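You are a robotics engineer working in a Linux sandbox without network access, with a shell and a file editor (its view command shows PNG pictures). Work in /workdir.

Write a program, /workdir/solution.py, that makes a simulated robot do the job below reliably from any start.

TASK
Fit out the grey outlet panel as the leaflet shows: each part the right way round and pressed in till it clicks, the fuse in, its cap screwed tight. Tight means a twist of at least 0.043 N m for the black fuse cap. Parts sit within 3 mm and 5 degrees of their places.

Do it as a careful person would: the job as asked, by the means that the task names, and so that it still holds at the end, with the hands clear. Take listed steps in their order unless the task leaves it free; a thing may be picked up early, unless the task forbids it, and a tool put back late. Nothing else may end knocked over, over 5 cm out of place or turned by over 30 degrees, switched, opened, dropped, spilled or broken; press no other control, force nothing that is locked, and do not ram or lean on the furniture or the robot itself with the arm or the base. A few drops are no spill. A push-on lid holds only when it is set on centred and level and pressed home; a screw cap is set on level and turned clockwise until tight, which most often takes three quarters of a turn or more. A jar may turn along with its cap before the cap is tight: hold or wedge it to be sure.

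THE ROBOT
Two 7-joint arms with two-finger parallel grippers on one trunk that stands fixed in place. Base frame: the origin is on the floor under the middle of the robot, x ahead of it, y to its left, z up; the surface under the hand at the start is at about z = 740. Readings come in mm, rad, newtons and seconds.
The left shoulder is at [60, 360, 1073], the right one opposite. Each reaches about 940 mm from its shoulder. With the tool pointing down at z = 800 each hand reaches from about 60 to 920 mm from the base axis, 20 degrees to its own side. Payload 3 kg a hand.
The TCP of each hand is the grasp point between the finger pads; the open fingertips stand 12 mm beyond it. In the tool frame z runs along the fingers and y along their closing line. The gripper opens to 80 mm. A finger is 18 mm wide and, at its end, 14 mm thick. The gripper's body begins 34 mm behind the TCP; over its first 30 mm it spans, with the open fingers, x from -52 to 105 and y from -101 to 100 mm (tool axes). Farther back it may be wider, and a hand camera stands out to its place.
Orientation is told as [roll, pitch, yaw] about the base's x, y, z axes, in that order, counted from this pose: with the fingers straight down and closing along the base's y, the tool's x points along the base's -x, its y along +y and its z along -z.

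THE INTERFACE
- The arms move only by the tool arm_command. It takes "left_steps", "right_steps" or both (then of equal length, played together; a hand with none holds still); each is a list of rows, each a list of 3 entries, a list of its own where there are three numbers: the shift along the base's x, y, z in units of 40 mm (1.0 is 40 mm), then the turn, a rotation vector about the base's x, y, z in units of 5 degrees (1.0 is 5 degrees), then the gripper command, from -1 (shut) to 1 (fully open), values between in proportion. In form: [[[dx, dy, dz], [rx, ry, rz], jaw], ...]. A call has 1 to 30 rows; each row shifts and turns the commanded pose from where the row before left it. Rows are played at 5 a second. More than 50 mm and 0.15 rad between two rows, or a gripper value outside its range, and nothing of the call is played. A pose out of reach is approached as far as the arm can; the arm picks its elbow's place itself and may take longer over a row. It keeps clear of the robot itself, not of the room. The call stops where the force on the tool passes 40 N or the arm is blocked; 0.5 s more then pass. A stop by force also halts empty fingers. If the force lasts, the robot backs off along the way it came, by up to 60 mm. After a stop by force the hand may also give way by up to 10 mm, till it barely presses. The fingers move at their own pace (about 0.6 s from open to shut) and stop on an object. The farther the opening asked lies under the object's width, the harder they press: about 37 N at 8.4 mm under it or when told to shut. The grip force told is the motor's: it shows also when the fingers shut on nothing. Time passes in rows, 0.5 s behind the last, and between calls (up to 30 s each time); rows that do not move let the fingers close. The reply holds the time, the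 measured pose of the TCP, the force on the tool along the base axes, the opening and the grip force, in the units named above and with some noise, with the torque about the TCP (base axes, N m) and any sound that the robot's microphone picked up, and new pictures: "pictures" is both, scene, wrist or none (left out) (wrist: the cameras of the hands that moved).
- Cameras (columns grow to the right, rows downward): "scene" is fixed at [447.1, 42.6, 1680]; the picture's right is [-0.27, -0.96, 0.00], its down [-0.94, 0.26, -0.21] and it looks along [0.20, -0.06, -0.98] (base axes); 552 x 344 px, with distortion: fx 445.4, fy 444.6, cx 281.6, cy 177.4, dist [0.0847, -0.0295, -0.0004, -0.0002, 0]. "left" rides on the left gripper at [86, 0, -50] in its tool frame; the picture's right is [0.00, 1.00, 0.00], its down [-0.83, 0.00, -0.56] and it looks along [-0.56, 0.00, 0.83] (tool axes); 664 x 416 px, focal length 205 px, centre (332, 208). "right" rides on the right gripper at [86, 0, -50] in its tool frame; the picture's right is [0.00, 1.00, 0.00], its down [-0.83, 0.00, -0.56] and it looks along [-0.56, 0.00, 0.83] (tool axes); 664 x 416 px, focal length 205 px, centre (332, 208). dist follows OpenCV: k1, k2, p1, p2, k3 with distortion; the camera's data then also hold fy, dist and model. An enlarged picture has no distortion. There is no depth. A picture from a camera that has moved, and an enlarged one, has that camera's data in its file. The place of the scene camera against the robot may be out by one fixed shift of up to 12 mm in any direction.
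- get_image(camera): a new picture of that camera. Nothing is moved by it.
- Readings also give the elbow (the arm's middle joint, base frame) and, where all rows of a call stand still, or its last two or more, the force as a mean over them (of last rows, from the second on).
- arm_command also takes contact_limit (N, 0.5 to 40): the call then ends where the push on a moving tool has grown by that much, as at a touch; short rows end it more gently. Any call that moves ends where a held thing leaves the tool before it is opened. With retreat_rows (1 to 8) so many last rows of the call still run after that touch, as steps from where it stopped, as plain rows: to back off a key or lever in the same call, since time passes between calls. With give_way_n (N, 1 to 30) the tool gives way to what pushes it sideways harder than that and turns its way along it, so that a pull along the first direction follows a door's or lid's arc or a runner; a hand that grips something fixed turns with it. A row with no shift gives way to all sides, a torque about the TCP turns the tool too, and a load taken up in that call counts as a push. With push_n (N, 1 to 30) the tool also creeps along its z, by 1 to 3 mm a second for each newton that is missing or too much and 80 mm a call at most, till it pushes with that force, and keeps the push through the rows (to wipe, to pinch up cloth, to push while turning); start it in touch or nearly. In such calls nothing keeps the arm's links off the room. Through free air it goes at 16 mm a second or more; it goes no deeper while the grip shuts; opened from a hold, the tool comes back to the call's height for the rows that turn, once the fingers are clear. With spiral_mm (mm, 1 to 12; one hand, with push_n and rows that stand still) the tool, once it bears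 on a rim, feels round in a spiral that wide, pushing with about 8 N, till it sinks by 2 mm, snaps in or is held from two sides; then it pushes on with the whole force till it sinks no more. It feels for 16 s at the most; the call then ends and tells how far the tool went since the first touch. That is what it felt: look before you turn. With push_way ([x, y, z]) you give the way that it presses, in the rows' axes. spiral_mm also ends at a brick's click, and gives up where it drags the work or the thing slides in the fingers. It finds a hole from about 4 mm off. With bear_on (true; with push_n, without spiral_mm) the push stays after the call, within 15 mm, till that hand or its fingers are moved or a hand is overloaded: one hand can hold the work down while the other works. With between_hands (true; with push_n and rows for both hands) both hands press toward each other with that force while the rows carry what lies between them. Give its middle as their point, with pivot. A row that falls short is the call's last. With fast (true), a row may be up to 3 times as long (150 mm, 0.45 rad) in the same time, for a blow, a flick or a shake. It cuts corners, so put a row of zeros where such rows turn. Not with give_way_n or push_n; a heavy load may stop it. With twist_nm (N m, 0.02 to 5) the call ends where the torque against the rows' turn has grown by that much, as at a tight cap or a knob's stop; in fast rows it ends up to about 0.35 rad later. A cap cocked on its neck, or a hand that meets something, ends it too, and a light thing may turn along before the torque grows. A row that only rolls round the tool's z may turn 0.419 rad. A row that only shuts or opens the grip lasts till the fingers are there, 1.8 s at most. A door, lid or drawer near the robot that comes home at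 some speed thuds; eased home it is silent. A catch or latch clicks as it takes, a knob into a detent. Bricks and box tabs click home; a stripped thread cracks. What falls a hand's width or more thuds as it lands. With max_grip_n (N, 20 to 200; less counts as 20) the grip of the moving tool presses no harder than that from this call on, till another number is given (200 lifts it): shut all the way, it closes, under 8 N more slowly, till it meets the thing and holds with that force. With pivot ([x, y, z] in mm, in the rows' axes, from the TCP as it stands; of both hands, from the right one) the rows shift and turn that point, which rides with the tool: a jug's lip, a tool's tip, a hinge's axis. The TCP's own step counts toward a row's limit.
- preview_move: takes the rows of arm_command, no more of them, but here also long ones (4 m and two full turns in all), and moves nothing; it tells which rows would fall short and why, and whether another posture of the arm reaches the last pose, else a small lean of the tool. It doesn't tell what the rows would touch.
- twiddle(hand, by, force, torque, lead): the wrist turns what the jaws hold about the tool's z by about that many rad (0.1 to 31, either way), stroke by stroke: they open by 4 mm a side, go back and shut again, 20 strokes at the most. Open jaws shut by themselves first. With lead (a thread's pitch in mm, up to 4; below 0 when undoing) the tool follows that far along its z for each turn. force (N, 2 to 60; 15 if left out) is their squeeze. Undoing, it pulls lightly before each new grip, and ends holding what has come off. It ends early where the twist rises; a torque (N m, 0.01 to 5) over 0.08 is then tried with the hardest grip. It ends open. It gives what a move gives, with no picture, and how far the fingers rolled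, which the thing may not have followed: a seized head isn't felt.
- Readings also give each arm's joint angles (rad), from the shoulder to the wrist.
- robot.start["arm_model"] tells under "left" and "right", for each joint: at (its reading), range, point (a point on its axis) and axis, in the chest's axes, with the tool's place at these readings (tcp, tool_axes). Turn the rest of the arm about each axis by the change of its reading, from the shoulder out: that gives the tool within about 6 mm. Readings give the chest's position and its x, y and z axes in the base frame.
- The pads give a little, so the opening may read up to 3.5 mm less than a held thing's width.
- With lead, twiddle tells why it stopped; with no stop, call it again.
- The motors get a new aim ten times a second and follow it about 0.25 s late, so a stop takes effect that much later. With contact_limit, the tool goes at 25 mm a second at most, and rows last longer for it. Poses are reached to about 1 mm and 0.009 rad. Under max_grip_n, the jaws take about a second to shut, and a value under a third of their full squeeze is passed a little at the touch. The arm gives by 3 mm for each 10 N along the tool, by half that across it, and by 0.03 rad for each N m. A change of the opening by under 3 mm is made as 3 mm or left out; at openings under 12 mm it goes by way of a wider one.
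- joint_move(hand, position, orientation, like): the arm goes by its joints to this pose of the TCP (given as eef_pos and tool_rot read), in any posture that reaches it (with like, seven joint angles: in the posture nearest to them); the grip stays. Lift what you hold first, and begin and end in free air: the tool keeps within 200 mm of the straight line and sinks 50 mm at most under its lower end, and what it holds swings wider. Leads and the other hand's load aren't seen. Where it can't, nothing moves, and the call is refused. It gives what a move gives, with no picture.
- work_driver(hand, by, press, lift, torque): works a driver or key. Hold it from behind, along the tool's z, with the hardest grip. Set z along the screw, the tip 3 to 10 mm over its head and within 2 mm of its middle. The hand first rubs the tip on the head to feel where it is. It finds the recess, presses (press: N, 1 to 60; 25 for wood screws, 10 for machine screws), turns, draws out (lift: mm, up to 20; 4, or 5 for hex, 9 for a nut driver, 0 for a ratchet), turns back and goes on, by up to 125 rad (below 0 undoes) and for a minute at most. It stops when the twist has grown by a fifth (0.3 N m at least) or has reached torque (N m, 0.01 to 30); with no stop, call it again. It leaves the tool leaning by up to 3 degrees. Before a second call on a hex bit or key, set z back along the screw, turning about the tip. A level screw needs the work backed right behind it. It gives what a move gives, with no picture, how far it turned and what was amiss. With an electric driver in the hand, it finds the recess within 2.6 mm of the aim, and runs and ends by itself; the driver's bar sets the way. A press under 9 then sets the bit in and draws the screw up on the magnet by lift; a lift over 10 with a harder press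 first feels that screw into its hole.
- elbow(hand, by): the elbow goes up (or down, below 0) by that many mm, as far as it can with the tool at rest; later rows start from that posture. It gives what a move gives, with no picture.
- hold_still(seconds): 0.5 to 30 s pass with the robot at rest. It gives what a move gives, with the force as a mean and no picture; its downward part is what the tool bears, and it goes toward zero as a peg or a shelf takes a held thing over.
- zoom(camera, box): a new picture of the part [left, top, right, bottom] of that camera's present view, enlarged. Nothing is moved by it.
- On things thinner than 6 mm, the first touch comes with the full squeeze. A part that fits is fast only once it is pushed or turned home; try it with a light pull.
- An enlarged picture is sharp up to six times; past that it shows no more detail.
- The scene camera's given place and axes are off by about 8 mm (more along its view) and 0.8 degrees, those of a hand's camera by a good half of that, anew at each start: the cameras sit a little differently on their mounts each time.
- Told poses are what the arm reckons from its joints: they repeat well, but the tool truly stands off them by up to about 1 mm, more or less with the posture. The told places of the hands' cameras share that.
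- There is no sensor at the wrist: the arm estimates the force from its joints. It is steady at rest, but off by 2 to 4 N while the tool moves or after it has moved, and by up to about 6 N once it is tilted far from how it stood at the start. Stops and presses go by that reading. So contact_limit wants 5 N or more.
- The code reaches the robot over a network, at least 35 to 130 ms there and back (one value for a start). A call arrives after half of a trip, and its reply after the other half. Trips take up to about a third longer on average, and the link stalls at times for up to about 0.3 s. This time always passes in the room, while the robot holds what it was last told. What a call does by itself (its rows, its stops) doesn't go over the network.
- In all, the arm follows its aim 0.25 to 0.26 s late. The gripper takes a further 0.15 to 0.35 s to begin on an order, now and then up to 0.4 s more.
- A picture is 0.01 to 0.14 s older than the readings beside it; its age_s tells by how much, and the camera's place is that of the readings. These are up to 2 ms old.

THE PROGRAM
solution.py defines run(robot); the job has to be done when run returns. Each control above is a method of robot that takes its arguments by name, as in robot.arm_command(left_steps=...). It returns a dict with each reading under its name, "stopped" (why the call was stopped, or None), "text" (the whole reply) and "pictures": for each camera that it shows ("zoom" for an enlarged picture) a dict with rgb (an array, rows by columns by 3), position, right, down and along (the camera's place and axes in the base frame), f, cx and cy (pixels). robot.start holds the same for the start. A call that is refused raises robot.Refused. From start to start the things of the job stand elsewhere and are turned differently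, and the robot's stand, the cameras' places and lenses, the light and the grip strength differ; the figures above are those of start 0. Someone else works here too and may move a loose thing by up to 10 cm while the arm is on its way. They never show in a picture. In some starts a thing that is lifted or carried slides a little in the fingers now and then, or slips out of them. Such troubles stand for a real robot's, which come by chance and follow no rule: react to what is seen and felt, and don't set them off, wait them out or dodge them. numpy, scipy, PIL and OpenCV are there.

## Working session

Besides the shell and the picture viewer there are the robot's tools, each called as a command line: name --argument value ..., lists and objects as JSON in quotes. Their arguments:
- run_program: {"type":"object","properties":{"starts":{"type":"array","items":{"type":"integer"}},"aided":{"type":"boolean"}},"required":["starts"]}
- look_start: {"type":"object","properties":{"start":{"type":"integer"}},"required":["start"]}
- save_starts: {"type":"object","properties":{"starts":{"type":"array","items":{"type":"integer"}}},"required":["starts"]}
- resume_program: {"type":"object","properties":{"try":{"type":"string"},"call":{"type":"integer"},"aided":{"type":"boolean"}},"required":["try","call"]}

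Start 0 reads:
time_s: 0.0
left_eef_pos: [512.8, 231.3, 1072.2]
left_tool_rot: [0.0, -0.002, -0.002]
left_wrist_force: [0.0, 0.0, 0.0]
left_torque: [0.0, 0.0, 0.0]
left_opening: 80.0
left_grip_force: 0.1
left_joint angles: [0.157, -0.23, 0.113, 2.323, 0.03, 1.045, 0.253]
left_elbow: [66.0, 350.0, 1398.9]
right_eef_pos: [546.2, -293.0, 1039.3]
right_tool_rot: [0.0, 0.0, 0.0]
right_wrist_force: [0.0, 0.0, 0.0]
right_torque: [0.0, 0.0, 0.0]
right_opening: 80.0
right_grip_force: 0.1
right_joint angles: [0.082, -0.131, 0.054, 2.309, 0.009, 0.965, 0.129]
right_elbow: [100.2, -352.0, 1396.9]
chest position: [-0.0, 0.0, 1073.0]
chest axes: [[1.0, 0.0, 0.0], [0.0, 1.0, 0.0], [0.0, 0.0, 1.0]]
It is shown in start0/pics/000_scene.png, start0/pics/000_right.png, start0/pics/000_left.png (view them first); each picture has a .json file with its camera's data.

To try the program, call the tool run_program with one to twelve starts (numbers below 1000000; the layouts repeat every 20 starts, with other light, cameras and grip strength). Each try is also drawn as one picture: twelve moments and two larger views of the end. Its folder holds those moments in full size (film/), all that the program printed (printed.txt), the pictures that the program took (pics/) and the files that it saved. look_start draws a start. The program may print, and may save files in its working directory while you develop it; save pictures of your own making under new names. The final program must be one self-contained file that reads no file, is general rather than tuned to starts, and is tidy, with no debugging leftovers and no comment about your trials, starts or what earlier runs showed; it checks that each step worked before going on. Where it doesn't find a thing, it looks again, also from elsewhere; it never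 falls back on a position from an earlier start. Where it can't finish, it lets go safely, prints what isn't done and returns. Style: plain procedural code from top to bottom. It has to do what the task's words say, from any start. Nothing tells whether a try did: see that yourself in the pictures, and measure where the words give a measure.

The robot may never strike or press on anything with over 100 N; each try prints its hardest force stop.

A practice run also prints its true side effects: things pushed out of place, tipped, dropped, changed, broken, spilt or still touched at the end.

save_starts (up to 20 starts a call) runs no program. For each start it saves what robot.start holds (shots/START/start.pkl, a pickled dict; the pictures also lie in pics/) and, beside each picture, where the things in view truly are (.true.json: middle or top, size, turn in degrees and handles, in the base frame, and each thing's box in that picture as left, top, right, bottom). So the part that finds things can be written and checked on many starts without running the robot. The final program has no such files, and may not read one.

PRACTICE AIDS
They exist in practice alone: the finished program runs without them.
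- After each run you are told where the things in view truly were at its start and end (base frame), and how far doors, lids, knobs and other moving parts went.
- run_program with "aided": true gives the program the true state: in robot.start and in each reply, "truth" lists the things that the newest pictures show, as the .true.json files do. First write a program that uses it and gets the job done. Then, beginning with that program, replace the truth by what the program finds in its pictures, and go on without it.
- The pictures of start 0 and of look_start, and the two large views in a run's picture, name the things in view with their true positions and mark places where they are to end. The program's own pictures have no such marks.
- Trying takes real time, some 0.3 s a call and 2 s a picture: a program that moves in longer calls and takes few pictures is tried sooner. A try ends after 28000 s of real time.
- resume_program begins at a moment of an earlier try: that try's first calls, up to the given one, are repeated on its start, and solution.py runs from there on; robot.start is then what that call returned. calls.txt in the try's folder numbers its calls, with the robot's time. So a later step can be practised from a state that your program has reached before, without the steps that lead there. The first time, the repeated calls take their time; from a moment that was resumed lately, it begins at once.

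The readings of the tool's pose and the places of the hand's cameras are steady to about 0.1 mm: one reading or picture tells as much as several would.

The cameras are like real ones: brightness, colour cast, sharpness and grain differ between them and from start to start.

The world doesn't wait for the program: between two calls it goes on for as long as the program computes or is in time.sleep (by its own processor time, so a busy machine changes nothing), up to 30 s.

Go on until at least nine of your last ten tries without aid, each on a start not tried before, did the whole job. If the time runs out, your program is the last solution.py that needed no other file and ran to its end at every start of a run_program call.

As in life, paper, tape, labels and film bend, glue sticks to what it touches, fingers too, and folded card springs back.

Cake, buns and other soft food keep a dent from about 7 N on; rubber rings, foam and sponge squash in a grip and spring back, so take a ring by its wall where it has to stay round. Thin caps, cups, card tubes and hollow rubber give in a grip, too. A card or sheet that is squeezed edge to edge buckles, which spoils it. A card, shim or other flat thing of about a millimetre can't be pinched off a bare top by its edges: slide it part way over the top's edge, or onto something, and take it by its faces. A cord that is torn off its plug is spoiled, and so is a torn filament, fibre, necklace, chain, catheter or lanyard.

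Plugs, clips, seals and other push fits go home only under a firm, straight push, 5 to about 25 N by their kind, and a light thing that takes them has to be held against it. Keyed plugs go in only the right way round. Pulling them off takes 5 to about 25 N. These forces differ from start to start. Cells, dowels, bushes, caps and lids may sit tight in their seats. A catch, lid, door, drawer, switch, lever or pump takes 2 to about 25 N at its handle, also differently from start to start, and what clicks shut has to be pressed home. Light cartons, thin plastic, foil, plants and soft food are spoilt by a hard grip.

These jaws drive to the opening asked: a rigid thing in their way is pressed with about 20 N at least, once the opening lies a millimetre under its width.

```bash
cd /workdir; ls -laR . | head -50; cat start0/pics/*.json; nproc; free -g; python3 -c "import cv2, numpy, scipy; print(cv2.__version__, numpy.__version__, scipy.__version__)"; python3 --version
```

```text
.:
total 16
drwxr-xr-x  4 agent agent 4096 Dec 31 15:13 .
drwxr-xr-x 22 root  root  4096 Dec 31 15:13 ..
drwxr-xr-x  2 agent agent 4096 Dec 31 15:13 pics
drwxr-xr-x  3 agent agent 4096 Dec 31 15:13 start0

./pics:
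total 8
drwxr-xr-x 2 agent agent 4096 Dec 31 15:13 .
drwxr-xr-x 4 agent agent 4096 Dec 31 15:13 ..

./start0:
total 12
drwxr-xr-x 3 agent agent 4096 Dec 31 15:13 .
drwxr-xr-x 4 agent agent 4096 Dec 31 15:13 ..
drwxr-xr-x 2 agent agent 4096 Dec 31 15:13 pics

./start0/pics:
total 904
drwxr-xr-x 2 agent agent   4096 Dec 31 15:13 .
drwxr-xr-x 3 agent agent   4096 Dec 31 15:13 ..
-rw-r--r-- 1 agent agent    189 Jan  1  1970 000_left.json
-rw-r--r-- 1 agent agent 334352 Jan  1  1970 000_left.png
-rw-r--r-- 1 agent agent    192 Jan  1  1970 000_right.json
-rw-r--r-- 1 agent agent 304897 Jan  1  1970 000_right.png
-rw-r--r-- 1 agent agent    276 Jan  1  1970 000_scene.json
-rw-r--r-- 1 agent agent 259624 Jan  1  1970 000_scene.png
{"position": [426.5, 231.6, 1122.9], "right": [-0.0001, 1.0, 0.0001], "down": [0.8258, -0.0, 0.564], "along": [0.564, 0.0001, -0.8258], "f": 205.4, "cx": 332.0, "cy": 208.0, "age_s": 0.022}{"position": [459.7, -293.5, 1089.5], "right": [-0.0018, 1.0, 0.0009], "down": [0.8272, 0.0011, 0.562], "along": [0.562, 0.0017, -0.8272], "f": 205.4, "cx": 332.0, "cy": 208.0, "age_s": 0.034}{"position": [447.1, 42.6, 1680.0], "right": [-0.2689, -0.9632, 0.0], "down": [-0.9423, 0.2631, -0.2073], "along": [0.1996, -0.0557, -0.9783], "f": 445.4, "cx": 281.6, "cy": 177.4, "fy": 444.6, "dist": [0.0847, -0.0295, -0.0004, -0.0002, 0], "model": "radial", "age_s": 0.066}2
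               total        used        free      shared  buff/cache   available
Mem:               3           0           3           0           0           3
Swap:              0           0           0
4.12.0 2.3.5 1.16.1
Python 3.13.15
```

View /workdir/start0/pics/000_scene.png

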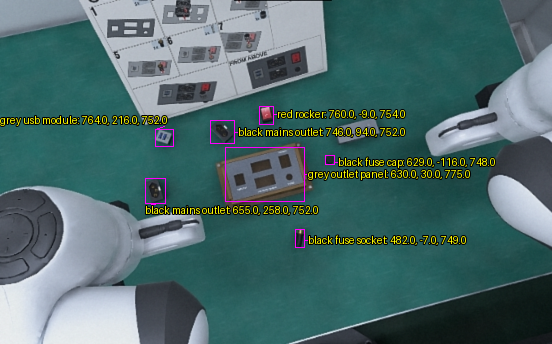

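View /workdir/start0/pics/000_right.png

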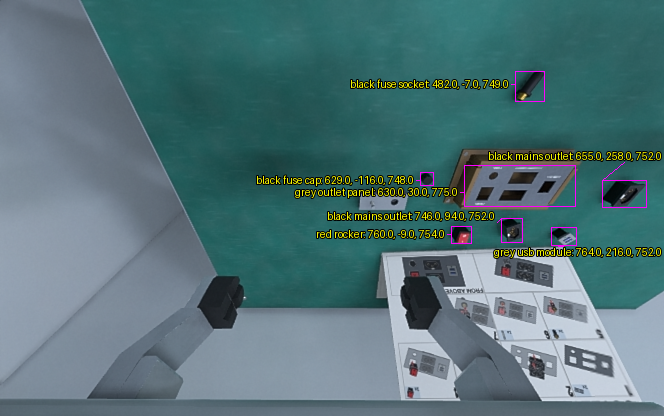

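View /workdir/start0/pics/000_left.png

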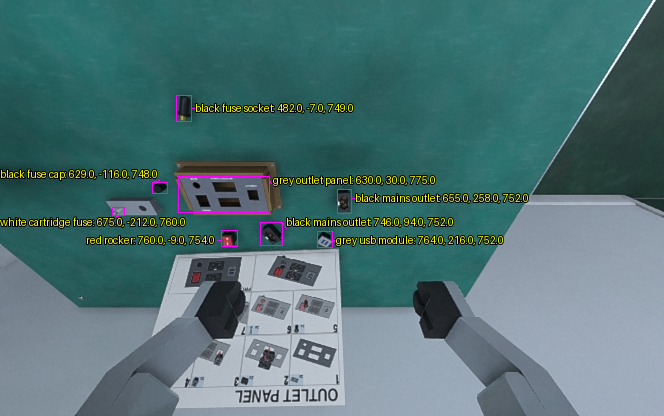

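save_starts --starts '[0,1,2,3,4,5,6,7,8,9,10,11,12,13,14,15,16,17,18,19]'

```text
shots/0: start.pkl, pics/000_scene.true.json, pics/000_right.true.json, pics/000_left.true.json
shots/1: start.pkl, pics/000_scene.true.json, pics/000_right.true.json, pics/000_left.true.json
shots/2: start.pkl, pics/000_scene.true.json, pics/000_right.true.json, pics/000_left.true.json
shots/3: start.pkl, pics/000_scene.true.json, pics/000_right.true.json, pics/000_left.true.json
shots/4: start.pkl, pics/000_scene.true.json, pics/000_right.true.json, pics/000_left.true.json
shots/5: start.pkl, pics/000_scene.true.json, pics/000_right.true.json, pics/000_left.true.json
shots/6: start.pkl, pics/000_scene.true.json, pics/000_right.true.json, pics/000_left.true.json
shots/7: start.pkl, pics/000_scene.true.json, pics/000_right.true.json, pics/000_left.true.json
shots/8: start.pkl, pics/000_scene.true.json, pics/000_right.true.json, pics/000_left.true.json
shots/9: start.pkl, pics/000_scene.true.json, pics/000_right.true.json, pics/000_left.true.json
shots/10: start.pkl, pics/000_scene.true.json, pics/000_right.true.json, pics/000_left.true.json
shots/11: start.pkl, pics/000_scene.true.json, pics/000_right.true.json, pics/000_left.true.json
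shots/12: start.pkl, pics/000_scene.true.json, pics/000_right.true.json, pics/000_left.true.json
shots/13: start.pkl, pics/000_scene.true.json, pics/000_right.true.json, pics/000_left.true.json
shots/14: start.pkl, pics/000_scene.true.json, pics/000_right.true.json, pics/000_left.true.json
shots/15: start.pkl, pics/000_scene.true.json, pics/000_right.true.json, pics/000_left.true.json
shots/16: start.pkl, pics/000_scene.true.json, pics/000_right.true.json, pics/000_left.true.json
shots/17: start.pkl, pics/000_scene.true.json, pics/000_right.true.json, pics/000_left.true.json
shots/18: start.pkl, pics/000_scene.true.json, pics/000_right.true.json, pics/000_left.true.json
shots/19: start.pkl, pics/000_scene.true.json, pics/000_right.true.json, pics/000_left.true.json
```

```bash
cd /workdir; ls shots/0 shots/0/pics; cat shots/0/pics/000_scene.true.json; echo; cat shots/0/pics/000_left.true.json; python3 -c "
import pickle
d=pickle.load(open('shots/0/start.pkl','rb'))
for k,v in d.items():
    if k=='pictures':
        for c,p in v.items(): print(c,{a:(b if a!='rgb' else b.shape) for a,b in p.items()})
    else: print(k,repr(v))
"
```

```text
shots/0:
pics
start.pkl

shots/0/pics:
000_left.json
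000_left.png
000_left.true.json
000_right.json
000_right.png
000_right.true.json
000_scene.json
000_scene.png
000_scene.true.json
{"time_s": 0.0, "things": [{"name": "white cartridge fuse", "centre": [675.0, -212.0, 760.0], "size": [6.0, 6.0, 32.0], "yaw": 90.0, "tilt": 0, "foot_top_z": [744.0, 776.0]}, {"name": "black mains outlet", "centre": [746.0, 94.0, 752.0], "size": [46.0, 26.0, 24.0], "yaw": -151.0, "tilt": 0, "foot_top_z": [740.0, 764.0], "box": [210, 120, 234, 143]}, {"name": "black mains outlet", "centre": [655.0, 258.0, 752.0], "size": [46.0, 26.0, 24.0], "yaw": -176.0, "tilt": 0, "foot_top_z": [740.0, 764.0], "box": [145, 178, 165, 203]}, {"name": "grey usb module", "centre": [764.0, 216.0, 752.0], "size": [24.0, 28.0, 24.0], "yaw": -34.0, "tilt": 0, "foot_top_z": [740.0, 764.0], "box": [155, 129, 173, 146]}, {"name": "red rocker", "centre": [760.0, -9.0, 754.0], "size": [25.0, 32.0, 29.0], "yaw": -92.0, "tilt": 0, "foot_top_z": [740.0, 769.0], "box": [259, 106, 273, 124]}, {"name": "black fuse socket", "centre": [482.0, -7.0, 749.0], "size": [19.0, 19.0, 36.0], "yaw": 156.0, "tilt": 84, "foot_top_z": [737.0, 760.0], "box": [295, 229, 304, 247]}, {"name": "black fuse cap", "centre": [629.0, -116.0, 748.0], "size": [18.0, 18.0, 17.0], "yaw": 112.0, "tilt": 0, "foot_top_z": [740.0, 757.0], "box": [325, 155, 334, 164]}, {"name": "grey outlet panel", "centre": [630.0, 30.0, 775.0], "size": [150.0, 80.0, 2.0], "yaw": -90.0, "tilt": 0, "foot_top_z": [774.0, 776.0], "box": [225, 147, 304, 201]}]}
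{"time_s": 0.0, "things": [{"name": "white cartridge fuse", "centre": [675.0, -212.0, 760.0], "size": [6.0, 6.0, 32.0], "yaw": 90.0, "tilt": 0, "foot_top_z": [744.0, 776.0], "box": [112, 207, 124, 215]}, {"name": "black mains outlet", "centre": [746.0, 94.0, 752.0], "size": [46.0, 26.0, 24.0], "yaw": -151.0, "tilt": 0, "foot_top_z": [740.0, 764.0], "box": [260, 222, 282, 245]}, {"name": "black mains outlet", "centre": [655.0, 258.0, 752.0], "size": [46.0, 26.0, 24.0], "yaw": -176.0, "tilt": 0, "foot_top_z": [740.0, 764.0], "box": [337, 189, 351, 213]}, {"name": "grey usb module", "centre": [764.0, 216.0, 752.0], "size": [24.0, 28.0, 24.0], "yaw": -34.0, "tilt": 0, "foot_top_z": [740.0, 764.0], "box": [317, 231, 332, 247]}, {"name": "red rocker", "centre": [760.0, -9.0, 754.0], "size": [25.0, 32.0, 29.0], "yaw": -92.0, "tilt": 0, "foot_top_z": [740.0, 769.0], "box": [221, 230, 237, 246]}, {"name": "black fuse socket", "centre": [482.0, -7.0, 749.0], "size": [19.0, 19.0, 36.0], "yaw": 156.0, "tilt": 84, "foot_top_z": [737.0, 760.0], "box": [176, 95, 191, 121]}, {"name": "black fuse cap", "centre": [629.0, -116.0, 748.0], "size": [18.0, 18.0, 17.0], "yaw": 112.0, "tilt": 0, "foot_top_z": [740.0, 757.0], "box": [152, 182, 167, 193]}, {"name": "grey outlet panel", "centre": [630.0, 30.0, 775.0], "size": [150.0, 80.0, 2.0], "yaw": -90.0, "tilt": 0, "foot_top_z": [774.0, 776.0], "box": [178, 176, 269, 212]}]}stopped None
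text 'time_s: 0.0\nleft_eef_pos: [512.8, 231.3, 1072.2]\nleft_tool_rot: [0.0, -0.002, -0.002]\nleft_wrist_force: [0.0, 0.0, 0.0]\nleft_torque: [0.0, 0.0, 0.0]\nleft_opening: 80.0\nleft_grip_force: 0.1\nleft_joint angles: [0.157, -0.23, 0.113, 2.323, 0.03, 1.045, 0.253]\nleft_elbow: [66.0, 350.0, 1398.9]\nright_eef_pos: [546.2, -293.0, 1039.3]\nright_tool_rot: [0.0, 0.0, 0.0]\nright_wrist_force: [0.0, 0.0, 0.0]\nright_torque: [0.0, 0.0, 0.0]\nright_opening: 80.0\nright_grip_force: 0.1\nright_joint angles: [0.082, -0.131, 0.054, 2.309, 0.009, 0.965, 0.129]\nright_elbow: [100.2, -352.0, 1396.9]\nchest position: [-0.0, 0.0, 1073.0]\nchest axes: [[1.0, 0.0, 0.0], [0.0, 1.0, 0.0], [0.0, 0.0, 1.0]]'
time_s 0.0
left_eef_pos [512.8, 231.3, 1072.2]
left_tool_rot [0.0, -0.002, -0.002]
left_wrist_force [0.0, 0.0, 0.0]
left_torque [0.0, 0.0, 0.0]
left_opening 80.0
left_grip_force 0.1
left_joint angles [0.157, -0.23, 0.113, 2.323, 0.03, 1.045, 0.253]
left_elbow [66.0, 350.0, 1398.9]
right_eef_pos [546.2, -293.0, 1039.3]
right_tool_rot [0.0, 0.0, 0.0]
right_wrist_force [0.0, 0.0, 0.0]
right_torque [0.0, 0.0, 0.0]
right_opening 80.0
right_grip_force 0.1
right_joint angles [0.082, -0.131, 0.054, 2.309, 0.009, 0.965, 0.129]
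right_elbow [100.2, -352.0, 1396.9]
chest position [-0.0, 0.0, 1073.0]
chest axes [[1.0, 0.0, 0.0], [0.0, 1.0, 0.0], [0.0, 0.0, 1.0]]
scene {'position': array([ 447.1,   42.6, 1680. ]), 'right': array([-0.2689, -0.9632,  0.    ]), 'down': array([-0.9423,  0.2631, -0.2073]), 'along': array([ 0.1996, -0.0557, -0.9783]), 'f': 445.4, 'cx': 281.6, 'cy': 177.4, 'fy': 444.6, 'dist': array([ 0.0847, -0.0295, -0.0004, -0.0002,  0.    ]), 'model': 'radial', 'age_s': 0.066, 'rgb': (344, 552, 3)}
right {'position': array([ 459.7, -293.5, 1089.5]), 'right': array([-1.8e-03,  1.0e+00,  9.0e-04]), 'down': array([0.8272, 0.0011, 0.562 ]), 'along': array([ 0.562 ,  0.0017, -0.8272]), 'f': 205.4, 'cx': 332.0, 'cy': 208.0, 'age_s': 0.034, 'rgb': (416, 664, 3)}
left {'position': array([ 426.5,  231.6, 1122.9]), 'right': array([-1.e-04,  1.e+00,  1.e-04]), 'down': array([ 0.8258, -0.    ,  0.564 ]), 'along': array([ 5.640e-01,  1.000e-04, -8.258e-01]), 'f': 205.4, 'cx': 332.0, 'cy': 208.0, 'age_s': 0.022, 'rgb': (416, 664, 3)}
arm_model {'left': {'at': [0.15795, -0.23108, 0.11345, 2.32356, 0.02985, 1.04615, 0.25255], 'range': [[-2.86234, 2.86234], [-1.72788, 1.72788], [-2.86234, 2.86234], [0.10472, 3.03687], [-2.86234, 2.86234], [-0.57596, 3.12414], [-3.64774, 2.07694]], 'point': [[60.0, 360.0, 0.0], [60.0, 360.0, 0.0], [-11.5, 371.4, 307.6], [65.9, 349.6, 326.4], [427.2, 253.5, 206.0], [427.2, 253.5, 206.0], [512.6, 231.4, 99.2]], 'axis': [[0.0, 0.0, -1.0], [0.1572, 0.9876, 0.0], [0.2261, -0.036, -0.9734], [0.265, 0.9639, 0.0259], [-0.8387, 0.2172, 0.4995], [0.2507, 0.9681, 0.0001], [-0.0017, 0.0003, 1.0]], 'slides': [False, False, False, False, False, False, False], 'tcp': [512.7, 231.4, -0.8], 'tool_axes': [[-1.0, 0.0009, -0.0017], [0.0009, 1.0, -0.0003], [0.0017, -0.0003, -1.0]]}, 'right':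 {'at': [0.08151, -0.13177, 0.05393, 2.30837, 0.0089, 0.96569, 0.12933], 'range': [[-2.86234, 2.86234], [-1.72788, 1.72788], [-2.86234, 2.86234], [0.10472, 3.03687], [-2.86234, 2.86234], [-0.57596, 3.12414], [-3.64774, 2.07694]], 'point': [[60.0, -360.0, 0.0], [60.0, -360.0, 0.0], [18.6, -363.4, 313.3], [99.7, -352.3, 324.1], [459.1, -304.5, 173.2], [459.1, -304.5, 173.2], [546.3, -293.1, 66.1]], 'axis': [[0.0, 0.0, 1.0], [-0.0814, 0.9967, 0.0], [-0.1309, -0.0107, 0.9913], [-0.1346, 0.9909, -0.0071], [0.815, 0.1067, -0.5695], [-0.1297, 0.9916, 0.0002], [-0.0008, 0.0001, -1.0]], 'slides': [False, False, False, False, False, False, False], 'tcp': [546.2, -293.1, -33.9], 'tool_axes': [[-1.0, -0.0006, 0.0008], [-0.0006, 1.0, 0.0001], [-0.0008, 0.0001, -1.0]]}}
```

```bash
cd /workdir; mkdir -p view; python3 -c "
import pickle, numpy as np, cv2
ims=[]
for s in range(20):
    d=pickle.load(open(f'shots/{s}/start.pkl','rb'))
    im=d['pictures']['scene']['rgb'].copy()
    cv2.putText(im,str(s),(5,20),0,0.7,(255,255,0),2)
    ims.append(im)
print([i.shape for i in ims])
for k in range(2):
    sub=ims[k*10:k*10+10]+[np.zeros_like(ims[0])]*2
    M=np.vstack([np.hstack(sub[i*3:i*3+3]) for i in range(4)])
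    cv2.imwrite(f'view/scenes{k}.png',M[:,:,::-1])
"
```

```text
[(344, 552, 3), (344, 552, 3), (344, 552, 3), (344, 552, 3), (344, 552, 3), (344, 552, 3), (344, 552, 3), (344, 552, 3), (344, 552, 3), (344, 552, 3), (344, 552, 3), (344, 552, 3), (344, 552, 3), (344, 552, 3), (344, 552, 3), (344, 552, 3), (344, 552, 3), (344, 552, 3), (344, 552, 3), (344, 552, 3)]
```

View /workdir/view/scenes0.png

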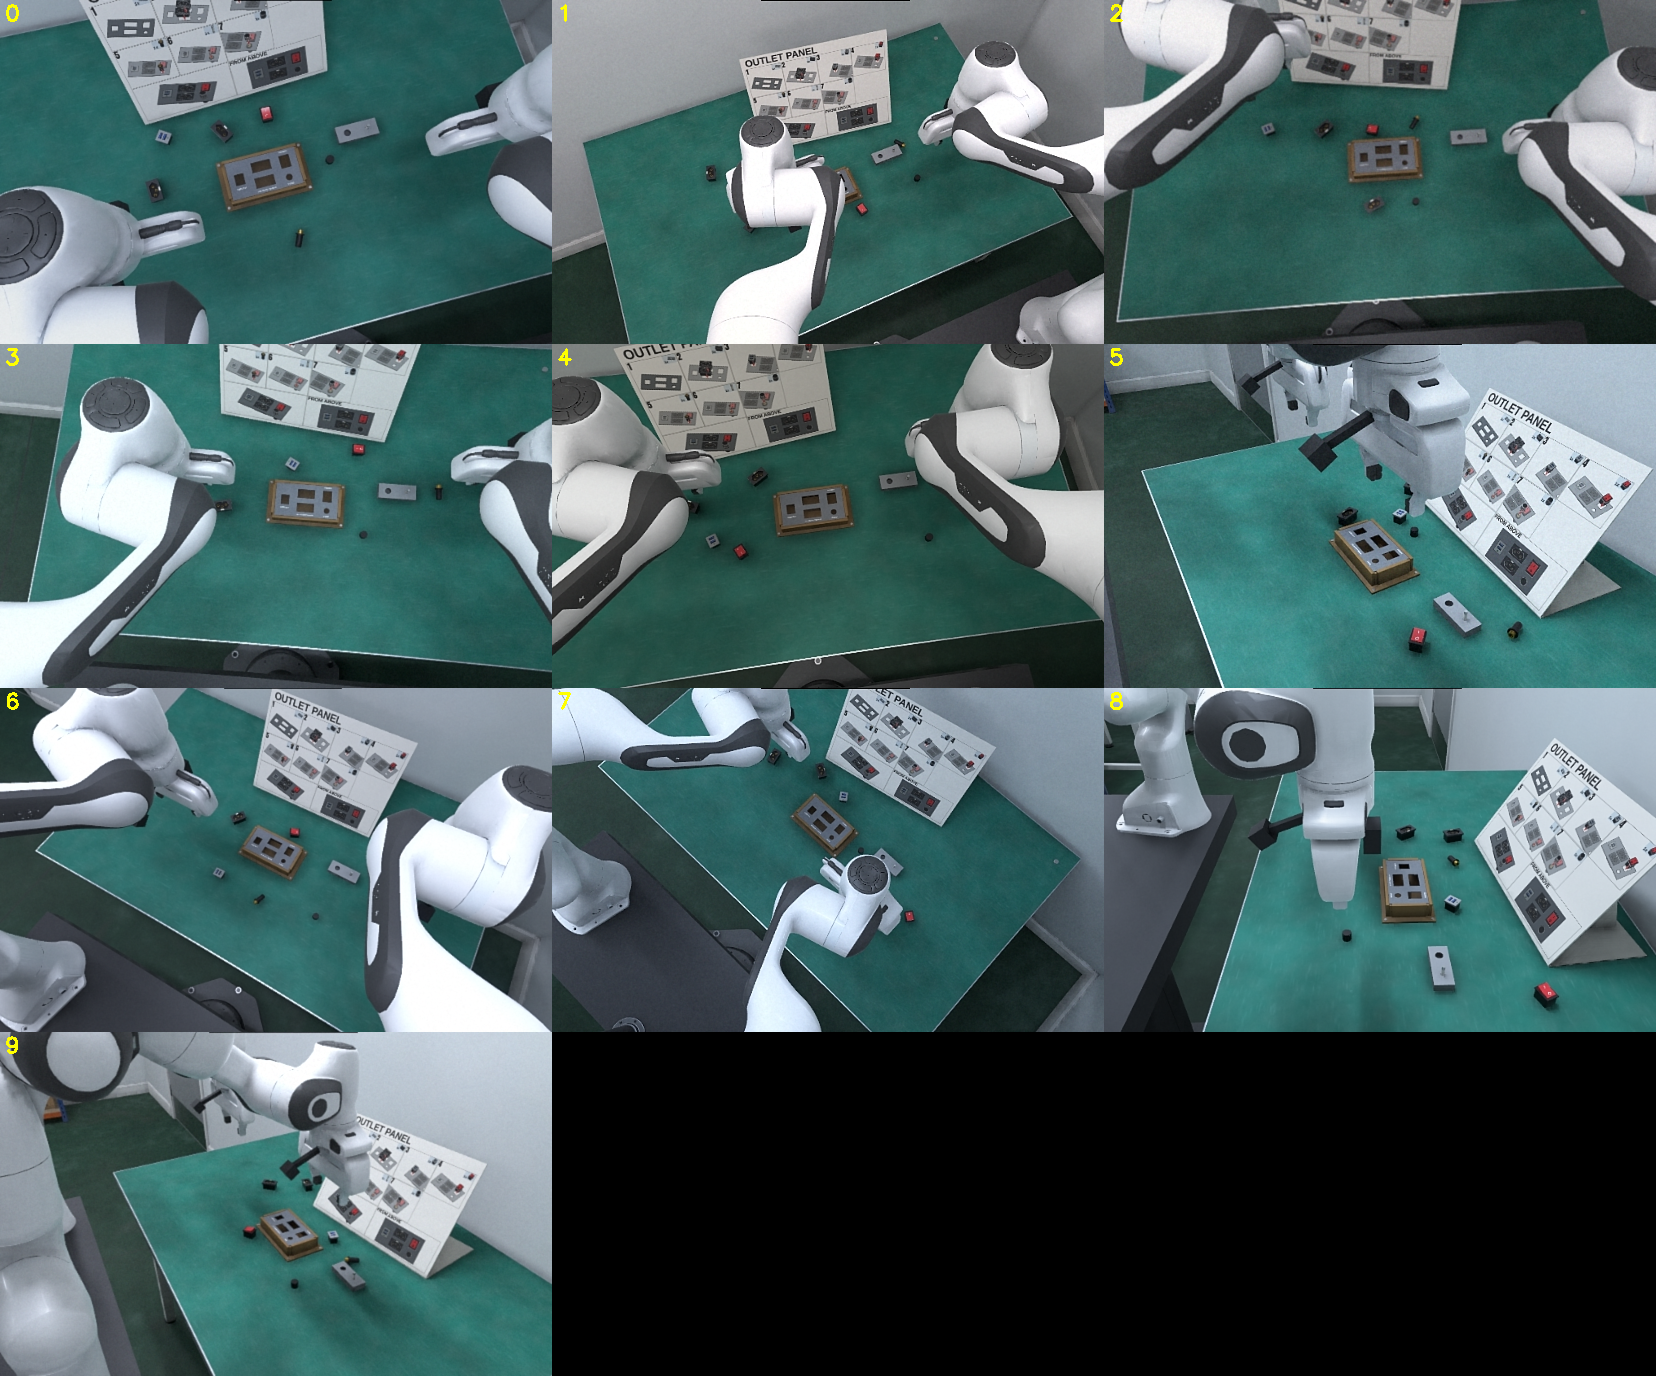

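View /workdir/view/scenes1.png

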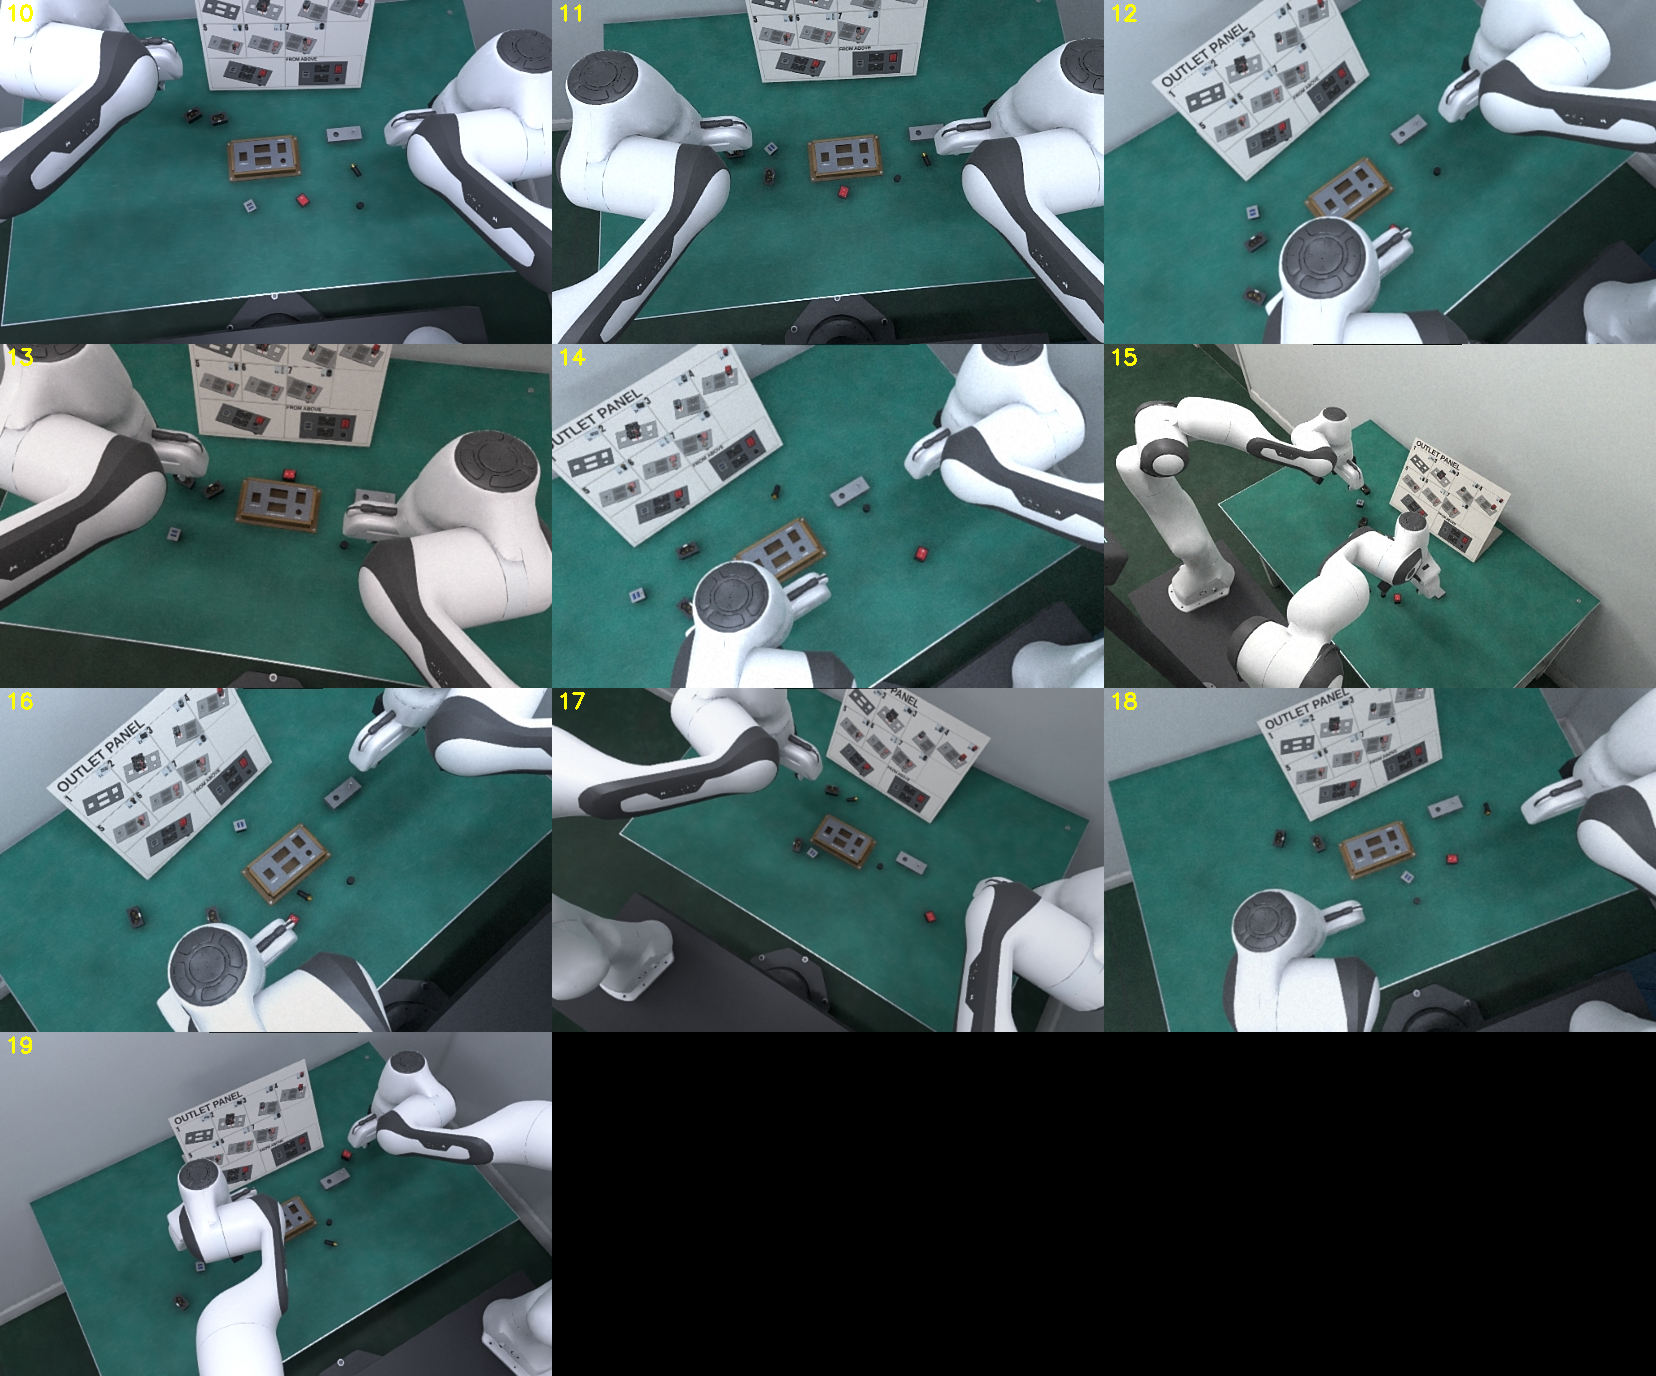

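```bash
cd /workdir; python3 -c "
import json,pickle
for s in range(20):
    T={}
    d=pickle.load(open(f'shots/{s}/start.pkl','rb'))
    print('---',s,d['left_eef_pos'],d['right_eef_pos'],d['chest position'], d['pictures']['scene']['position'],d['pictures']['left']['f'])
    t=json.load(open(f'shots/{s}/pics/000_scene.true.json'))['things']
    for a in t: print('  ',a['name'][:22].ljust(22),[int(v) for v in a['centre']],[int(v) for v in a['size']],int(a['yaw']),a['tilt'],'' if 'box' in a else 'hidden')
"
```

```text
--- 0 [512.8, 231.3, 1072.2] [546.2, -293.0, 1039.3] [-0.0, 0.0, 1073.0] [ 447.1   42.6 1680. ] 205.4
   white cartridge fuse   [675, -212, 760] [6, 6, 32] 90 0 hidden
   black mains outlet     [746, 94, 752] [46, 26, 24] -151 0 
   black mains outlet     [655, 258, 752] [46, 26, 24] -176 0 
   grey usb module        [764, 216, 752] [24, 28, 24] -34 0 
   red rocker             [760, -9, 754] [25, 32, 29] -92 0 
   black fuse socket      [482, -7, 749] [19, 19, 36] 156 84 
   black fuse cap         [629, -116, 748] [18, 18, 17] 112 0 
   grey outlet panel      [630, 30, 775] [150, 80, 2] -90 0 
--- 1 [521.9, 180.2, 1103.4] [521.3, -255.1, 1081.8] [-0.1, 0.1, 1073.1] [ 139.8  230.6 2037.5] 205.4
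   white cartridge fuse   [675, -212, 760] [6, 6, 32] 90 0 hidden
   black mains outlet     [618, 268, 752] [46, 26, 24] 124 0 
   black mains outlet     [821, 327, 752] [46, 26, 24] -16 0 
   grey usb module        [624, 164, 752] [24, 28, 24] 162 0 hidden
   red rocker             [537, -42, 754] [25, 32, 29] -77 0 
   black fuse socket      [696, -245, 748] [19, 19, 36] -46 85 
   black fuse cap         [567, -241, 748] [18, 18, 17] 44 0 
   grey outlet panel      [630, 30, 775] [150, 80, 2] -90 0 
--- 2 [664.3, 145.8, 1083.7] [496.0, -378.0, 1007.0] [0.0, 0.0, 1073.2] [ 260.   -64.5 1710. ] 205.4
   white cartridge fuse   [625, -312, 760] [6, 6, 32] 90 0 hidden
   black mains outlet     [671, 82, 752] [46, 26, 24] 131 0 
   black mains outlet     [461, -36, 752] [46, 26, 24] -65 0 
   grey usb module        [678, 225, 752] [24, 28, 24] 21 0 
   red rocker             [660, -43, 754] [25, 32, 29] 163 0 
   black fuse socket      [677, -155, 749] [19, 19, 36] 147 84 
   black fuse cap         [465, -140, 748] [18, 18, 17] -97 0 
   grey outlet panel      [580, -70, 775] [150, 80, 2] -90 0 
   leaflet                [890, -54, 873] [420, 193, 265] -97 0 
--- 3 [541.7, 216.0, 1050.5] [570.6, -328.3, 1072.7] [-0.0, 0.0, 1073.1] [ 363.5   33.7 1773. ] 205.4
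   white cartridge fuse   [625, -262, 760] [6, 6, 32] 90 0 hidden
   black mains outlet     [555, 183, 752] [46, 26, 24] 102 0 
   black mains outlet     [654, 349, 752] [46, 26, 24] -24 0 hidden
   grey usb module        [674, 21, 752] [24, 28, 24] 151 0 
   red rocker             [724, -140, 754] [25, 32, 29] 2 0 
   black fuse socket      [632, -343, 749] [19, 19, 36] -176 84 
   black fuse cap         [513, -164, 748] [18, 18, 17] 11 0 
   grey outlet panel      [580, -20, 775] [150, 80, 2] -90 0 
--- 4 [546.2, 166.0, 1056.3] [565.1, -349.6, 1023.4] [0.1, -0.1, 1072.9] [ 255.4  -83.  1743.3] 205.4
   white cartridge fuse   [625, -312, 760] [6, 6, 32] 90 0 hidden
   black mains outlet     [682, 55, 752] [46, 26, 24] -56 0 
   black mains outlet     [627, 227, 752] [46, 26, 24] -114 0 
   grey usb module        [532, 174, 752] [24, 28, 24] -69 0 
   red rocker             [497, 111, 754] [25, 32, 29] 118 0 
   black fuse socket      [576, -437, 749] [19, 19, 36] -69 84 hidden
   black fuse cap         [472, -337, 748] [18, 18, 17] 127 0 
   grey outlet panel      [580, -70, 775] [150, 80, 2] -90 0 
   leaflet                [859, 64, 873] [420, 193, 265] -83 0 
--- 5 [572.8, 103.2, 1008.8] [520.6, -314.9, 1067.4] [-0.0, -0.0, 1072.9] [ 249.8 -724.6 1352.4] 205.4
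   white cartridge fuse   [675, -312, 760] [6, 6, 32] 90 0 
   black mains outlet     [647, 74, 752] [46, 26, 24] 25 0 
   black mains outlet     [847, 102, 752] [46, 26, 24] 126 0 
   grey usb module        [751, 14, 752] [24, 28, 24] -68 0 
   red rocker             [580, -308, 754] [25, 32, 29] -48 0 
   black fuse socket      [739, -368, 749] [19, 19, 36] 22 84 
   black fuse cap         [750, -47, 748] [18, 18, 17] -142 0 
   grey outlet panel      [630, -70, 775] [150, 80, 2] -90 0 
--- 6 [508.3, 180.1, 1080.0] [592.4, -331.4, 1091.4] [0.0, 0.1, 1072.9] [ 291.9 -208.9 1691.1] 205.4
   white cartridge fuse   [675, -212, 760] [6, 6, 32] 90 0 hidden
   black mains outlet     [677, 184, 752] [46, 26, 24] -36 0 
   black mains outlet     [688, 314, 752] [46, 26, 24] -13 0 hidden
   grey usb module        [488, 132, 752] [24, 28, 24] 2 0 
   red rocker             [718, 1, 754] [25, 32, 29] 25 0 
   black fuse socket      [478, -11, 749] [19, 19, 36] -19 84 
   black fuse cap         [513, -178, 748] [18, 18, 17] 33 0 
   grey outlet panel      [630, 30, 775] [150, 80, 2] -90 0 
--- 7 [621.8, 181.0, 1092.6] [476.7, -217.2, 1061.1] [0.0, -0.1, 1073.0] [ 305.  -267.9 2091.1] 205.4
   white cartridge fuse   [675, -212, 760] [6, 6, 32] 90 0 hidden
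   black mains outlet     [747, 157, 752] [46, 26, 24] -123 0 
   black mains outlet     [680, 294, 752] [46, 26, 24] 13 0 
   grey usb module        [732, 47, 752] [24, 28, 24] -56 0 
   red rocker             [595, -342, 754] [25, 32, 29] 142 0 
   black fuse socket      [459, -200, 749] [19, 19, 36] -132 84 hidden
   black fuse cap         [646, -106, 748] [18, 18, 17] 68 0 
   grey outlet panel      [630, 30, 775] [150, 80, 2] -90 0 
   leaflet                [926, -7, 873] [420, 193, 265] -79 0 
--- 8 [512.2, 160.8, 1010.3] [509.3, -258.8, 1013.2] [0.1, 0.1, 1073.1] [ 535.1 -741.  1393.4] 205.4
   white cartridge fuse   [675, -212, 760] [6, 6, 32] 90 0 
   black mains outlet     [769, 242, 752] [46, 26, 24] 14 0 
   black mains outlet     [649, 259, 752] [46, 26, 24] -148 0 
   grey usb module        [724, -24, 752] [24, 28, 24] 49 0 
   red rocker             [841, -258, 754] [25, 32, 29] 24 0 
   black fuse socket      [753, 139, 749] [19, 19, 36] 111 84 
   black fuse cap         [505, -104, 748] [18, 18, 17] -87 0 
   grey outlet panel      [630, 30, 775] [150, 80, 2] -90 0 
--- 9 [562.5, 151.8, 1026.0] [601.3, -247.9, 1021.9] [0.1, -0.1, 1073.1] [ 126.8 -938.4 1519. ] 205.4
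   white cartridge fuse   [675, -262, 760] [6, 6, 32] 90 0 
   black mains outlet     [708, 246, 752] [46, 26, 24] -46 0 
   black mains outlet     [814, 187, 752] [46, 26, 24] 76 0 
   grey usb module        [726, -95, 752] [24, 28, 24] -17 0 
   red rocker             [539, 36, 754] [25, 32, 29] -147 0 
   black fuse socket      [719, -194, 749] [19, 19, 36] -27 84 
   black fuse cap         [547, -202, 748] [18, 18, 17] -163 0 
   grey outlet panel      [630, -20, 775] [150, 80, 2] -90 0 
   leaflet                [900, -110, 873] [420, 193, 265] -81 0 
--- 10 [627.9, 200.1, 1077.7] [488.5, -341.0, 1031.4] [-0.0, -0.0, 1073.0] [ 251.8  -34.7 1704.7] 205.4
   white cartridge fuse   [625, -262, 760] [6, 6, 32] 90 0 hidden
   black mains outlet     [700, 90, 752] [46, 26, 24] 101 0 
   black mains outlet     [717, 159, 752] [46, 26, 24] -61 0 
   grey usb module        [452, 25, 752] [24, 28, 24] 113 0 
   red rocker             [454, -109, 754] [25, 32, 29] 122 0 
   black fuse socket      [522, -257, 749] [19, 19, 36] -152 84 
   black fuse cap         [428, -254, 748] [18, 18, 17] -136 0 
   grey outlet panel      [580, -20, 775] [150, 80, 2] -90 0 
--- 11 [588.5, 198.8, 1058.9] [541.3, -302.1, 1069.5] [-0.2, -0.0, 1073.0] [ 385.9  -29.4 1703.6] 205.4
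   white cartridge fuse   [675, -312, 760] [6, 6, 32] 90 0 hidden
   black mains outlet     [597, 130, 752] [46, 26, 24] 171 0 
   black mains outlet     [670, 214, 752] [46, 26, 24] -86 0 
   grey usb module        [671, 120, 752] [24, 28, 24] -143 0 
   red rocker             [538, -56, 754] [25, 32, 29] 65 0 
   black fuse socket      [603, -279, 749] [19, 19, 36] -163 84 
   black fuse cap         [561, -198, 748] [18, 18, 17] -52 0 
   grey outlet panel      [630, -70, 775] [150, 80, 2] -90 0 
--- 12 [406.7, 60.7, 1083.9] [543.4, -337.8, 1024.2] [0.1, -0.0, 1073.1] [ 333.2   60.9 1726.5] 205.4
   black mains outlet     [667, 162, 752] [46, 26, 24] -90 0 
   black mains outlet     [568, 226, 752] [46, 26, 24] -151 0 
   grey usb module        [730, 131, 752] [24, 28, 24] 67 0 
   red rocker             [494, -94, 754] [25, 32, 29] 22 0 
   black fuse socket      [628, 81, 749] [19, 19, 36] 67 84 hidden
   black fuse cap         [546, -273, 748] [18, 18, 17] 26 0 
   grey outlet panel      [630, -70, 775] [150, 80, 2] -90 0 
--- 13 [551.3, 222.0, 1043.9] [500.0, -189.5, 1017.0] [0.2, -0.1, 1073.1] [ 306.6  -23.4 1644.4] 205.4
   white cartridge fuse   [675, -212, 760] [6, 6, 32] 90 0 hidden
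   black mains outlet     [641, 186, 752] [46, 26, 24] -49 0 
   black mains outlet     [654, 257, 752] [46, 26, 24] -109 0 
   grey usb module        [521, 250, 752] [24, 28, 24] -96 0 
   red rocker             [704, 16, 754] [25, 32, 29] 176 0 
   black fuse socket      [483, -212, 749] [19, 19, 36] 125 84 hidden
   black fuse cap         [555, -131, 748] [18, 18, 17] 41 0 
   grey outlet panel      [630, 30, 775] [150, 80, 2] -90 0 
   leaflet                [896, 49, 873] [420, 193, 265] -86 0 
--- 14 [406.1, 59.8, 1052.0] [495.1, -358.1, 1036.9] [0.1, 0.1, 1072.9] [ 293.8   19.1 1778.9] 205.4
   black mains outlet     [699, 148, 752] [46, 26, 24] -96 0 
   black mains outlet     [582, 205, 752] [46, 26, 24] -164 0 
   grey usb module        [665, 282, 752] [24, 28, 24] -7 0 
   red rocker             [409, -291, 754] [25, 32, 29] 33 0 
   black fuse socket      [720, -92, 749] [19, 19, 36] -45 84 
   black fuse cap         [570, -251, 748] [18, 18, 17] -93 0 
   grey outlet panel      [580, -20, 775] [150, 80, 2] -90 0 
--- 15 [556.7, 213.0, 1037.1] [466.0, -223.4, 1036.2] [0.1, 0.0, 1073.0] [ -12.2 -700.9 2215.3] 205.4
   white cartridge fuse   [625, -212, 760] [6, 6, 32] 90 0 hidden
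   black mains outlet     [614, 192, 752] [46, 26, 24] -154 0 
   black mains outlet     [730, 323, 752] [46, 26, 24] 85 0 
   grey usb module        [667, 276, 752] [24, 28, 24] 34 0 
   red rocker             [498, -143, 754] [25, 32, 29] 140 0 
   black fuse socket      [447, -40, 749] [19, 19, 36] -102 84 hidden
   black fuse cap         [474, -96, 748] [18, 18, 17] 12 0 
   grey outlet panel      [580, 30, 775] [150, 80, 2] -90 0 hidden
   leaflet                [882, 10, 873] [420, 193, 265] -83 0 
--- 16 [469.2, 263.8, 1059.3] [597.3, -180.5, 1072.9] [0.1, -0.1, 1073.2] [ 407.6  225.4 1737.3] 205.4
   white cartridge fuse   [675, -212, 760] [6, 6, 32] 90 0 hidden
   black mains outlet     [638, 240, 752] [46, 26, 24] -22 0 
   black mains outlet     [750, 369, 752] [46, 26, 24] 163 0 
   grey usb module        [770, 56, 752] [24, 28, 24] 155 0 
   red rocker             [516, 112, 754] [25, 32, 29] 15 0 
   black fuse socket      [544, 50, 749] [19, 19, 36] 17 84 
   black fuse cap         [501, -54, 748] [18, 18, 17] 165 0 
   grey outlet panel      [630, 30, 775] [150, 80, 2] -90 0 
--- 17 [605.0, 176.1, 1108.3] [553.7, -393.5, 1102.4] [0.1, -0.1, 1073.0] [ 326.  -144.  1756.1] 205.4
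   white cartridge fuse   [675, -212, 760] [6, 6, 32] 90 0 hidden
   black mains outlet     [762, 150, 752] [46, 26, 24] -74 0 
   black mains outlet     [543, 146, 752] [46, 26, 24] 14 0 
   grey usb module        [543, 90, 752] [24, 28, 24] 172 0 
   red rocker             [554, -313, 754] [25, 32, 29] 139 0 
   black fuse socket      [771, 79, 749] [19, 19, 36] 125 84 
   black fuse cap         [617, -112, 748] [18, 18, 17] 116 0 
   grey outlet panel      [630, 30, 775] [150, 80, 2] -90 0 
--- 18 [494.2, 169.8, 1040.0] [538.3, -336.5, 1109.7] [-0.1, -0.2, 1072.9] [ 413.6   50.1 1751.9] 205.4
   white cartridge fuse   [725, -262, 760] [6, 6, 32] 90 0 hidden
   black mains outlet     [751, 124, 752] [46, 26, 24] 3 0 
   black mains outlet     [801, 217, 752] [46, 26, 24] 150 0 
   grey usb module        [576, -67, 752] [24, 28, 24] 122 0 
   red rocker             [579, -197, 754] [25, 32, 29] -19 0 
   black fuse socket      [679, -347, 749] [19, 19, 36] -13 84 
   black fuse cap         [510, -68, 748] [18, 18, 17] 104 0 
   grey outlet panel      [680, -20, 775] [150, 80, 2] -90 0 
--- 19 [585.8, 223.2, 1061.2] [629.2, -269.4, 1007.4] [-0.1, -0.1, 1073.0] [ 196.6  289.5 2067.9] 205.4
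   white cartridge fuse   [675, -212, 760] [6, 6, 32] 90 0 hidden
   black mains outlet     [774, 311, 752] [46, 26, 24] 175 0 hidden
   black mains outlet     [566, 394, 752] [46, 26, 24] 16 0 
   grey usb module        [631, 302, 752] [24, 28, 24] 71 0 
   red rocker             [725, -265, 754] [25, 32, 29] -58 0 
   black fuse socket      [504, -63, 749] [19, 19, 36] 42 84 
   black fuse cap         [561, -96, 748] [18, 18, 17] -52 0 
   grey outlet panel      [630, 30, 775] [150, 80, 2] -90 0 
   leaflet                [897, -18, 873] [420, 193, 265] -92 0 
```

```bash
cd /workdir; cat > solution.py <<'EOF'
import numpy as np, cv2, pickle
from scipy.spatial.transform import Rotation as Rot
R0=np.diag([-1.,1,-1])
def run(robot):
    st={'r':robot.start}
    def pose(h):
        r=st['r']; return np.array(r[h+'_eef_pos']), Rot.from_euler('xyz',r[h+'_tool_rot'])
    def move(h,p,rpy=(0,0,0),jaw=1):
        for it in range(2):
            p0,r0=pose(h)
            d=np.array(p)-p0; w=(Rot.from_euler('xyz',rpy,degrees=True)*r0.inv()).as_rotvec()
            n=int(max(1,np.ceil(np.linalg.norm(d)/40),np.ceil(np.linalg.norm(w)/0.12)))
            st['r']=robot.arm_command(**{h+'_steps':[[list(d/n/40),list(np.degrees(w)/n/5),jaw]]*n})
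            print(st['r']['text']); break
    def proj(c,P):
        d=np.array(P)-c['position']; z=d@c['along']
        return c['cx']+c['f']*(d@c['right'])/z, c['cy']+c['f']*(d@c['down'])/z
    def zoom(h,P,w,name):
        c=robot.get_image(camera=h)['pictures'][h]
        u,v=proj(c,P)
        r=robot.zoom(camera=h,box=[int(u-w),int(v-w*0.626),int(u+w),int(v+w*0.626)])
        z=r['pictures']['zoom']
        print(name,r['text'][:200],{k:(v if k!='rgb' else v.shape) for k,v in z.items()})
        cv2.imwrite(name+'.png',z['rgb'][:,:,::-1])
    print(robot.start.keys())
    print(robot.start.get('truth'))
    move('left',[640,30,1050],(0,-20,0))
    zoom('left',[900,0,870],170,'leaf')
    zoom('left',[880,-90,810],70,'leaf_a')
    zoom('left',[880,110,810],70,'leaf_b')
    zoom('left',[910,130,940],70,'leaf_c')
    zoom('left',[910,0,940],70,'leaf_d')
    zoom('left',[910,-130,940],70,'leaf_e')
    zoom('left',[900,130,880],70,'leaf_f')
    zoom('left',[900,0,880],70,'leaf_g')
    move('left',[630,30,880],(0,0,0))
    zoom('left',[630,30,775],130,'panel')
    move('left',[660,258,830],(0,0,0))
    zoom('left',[655,258,755],56,'mains')
    move('left',[740,216,830],(0,0,0))
    zoom('left',[764,216,755],56,'usb')
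    move('left',[740,-9,840],(0,0,0))
    zoom('left',[760,-9,755],56,'rocker')
    move('left',[482,-7,830],(0,0,0))
    zoom('left',[482,-7,750],56,'socket')
    move('left',[500,300,1000],(0,0,0))
    move('right',[629,-116,830],(0,0,0))
    zoom('right',[629,-116,750],56,'cap')
    move('right',[675,-200,840],(0,0,0))
    zoom('right',[675,-200,760],90,'block')
EOF
```

```text
(no output)
```

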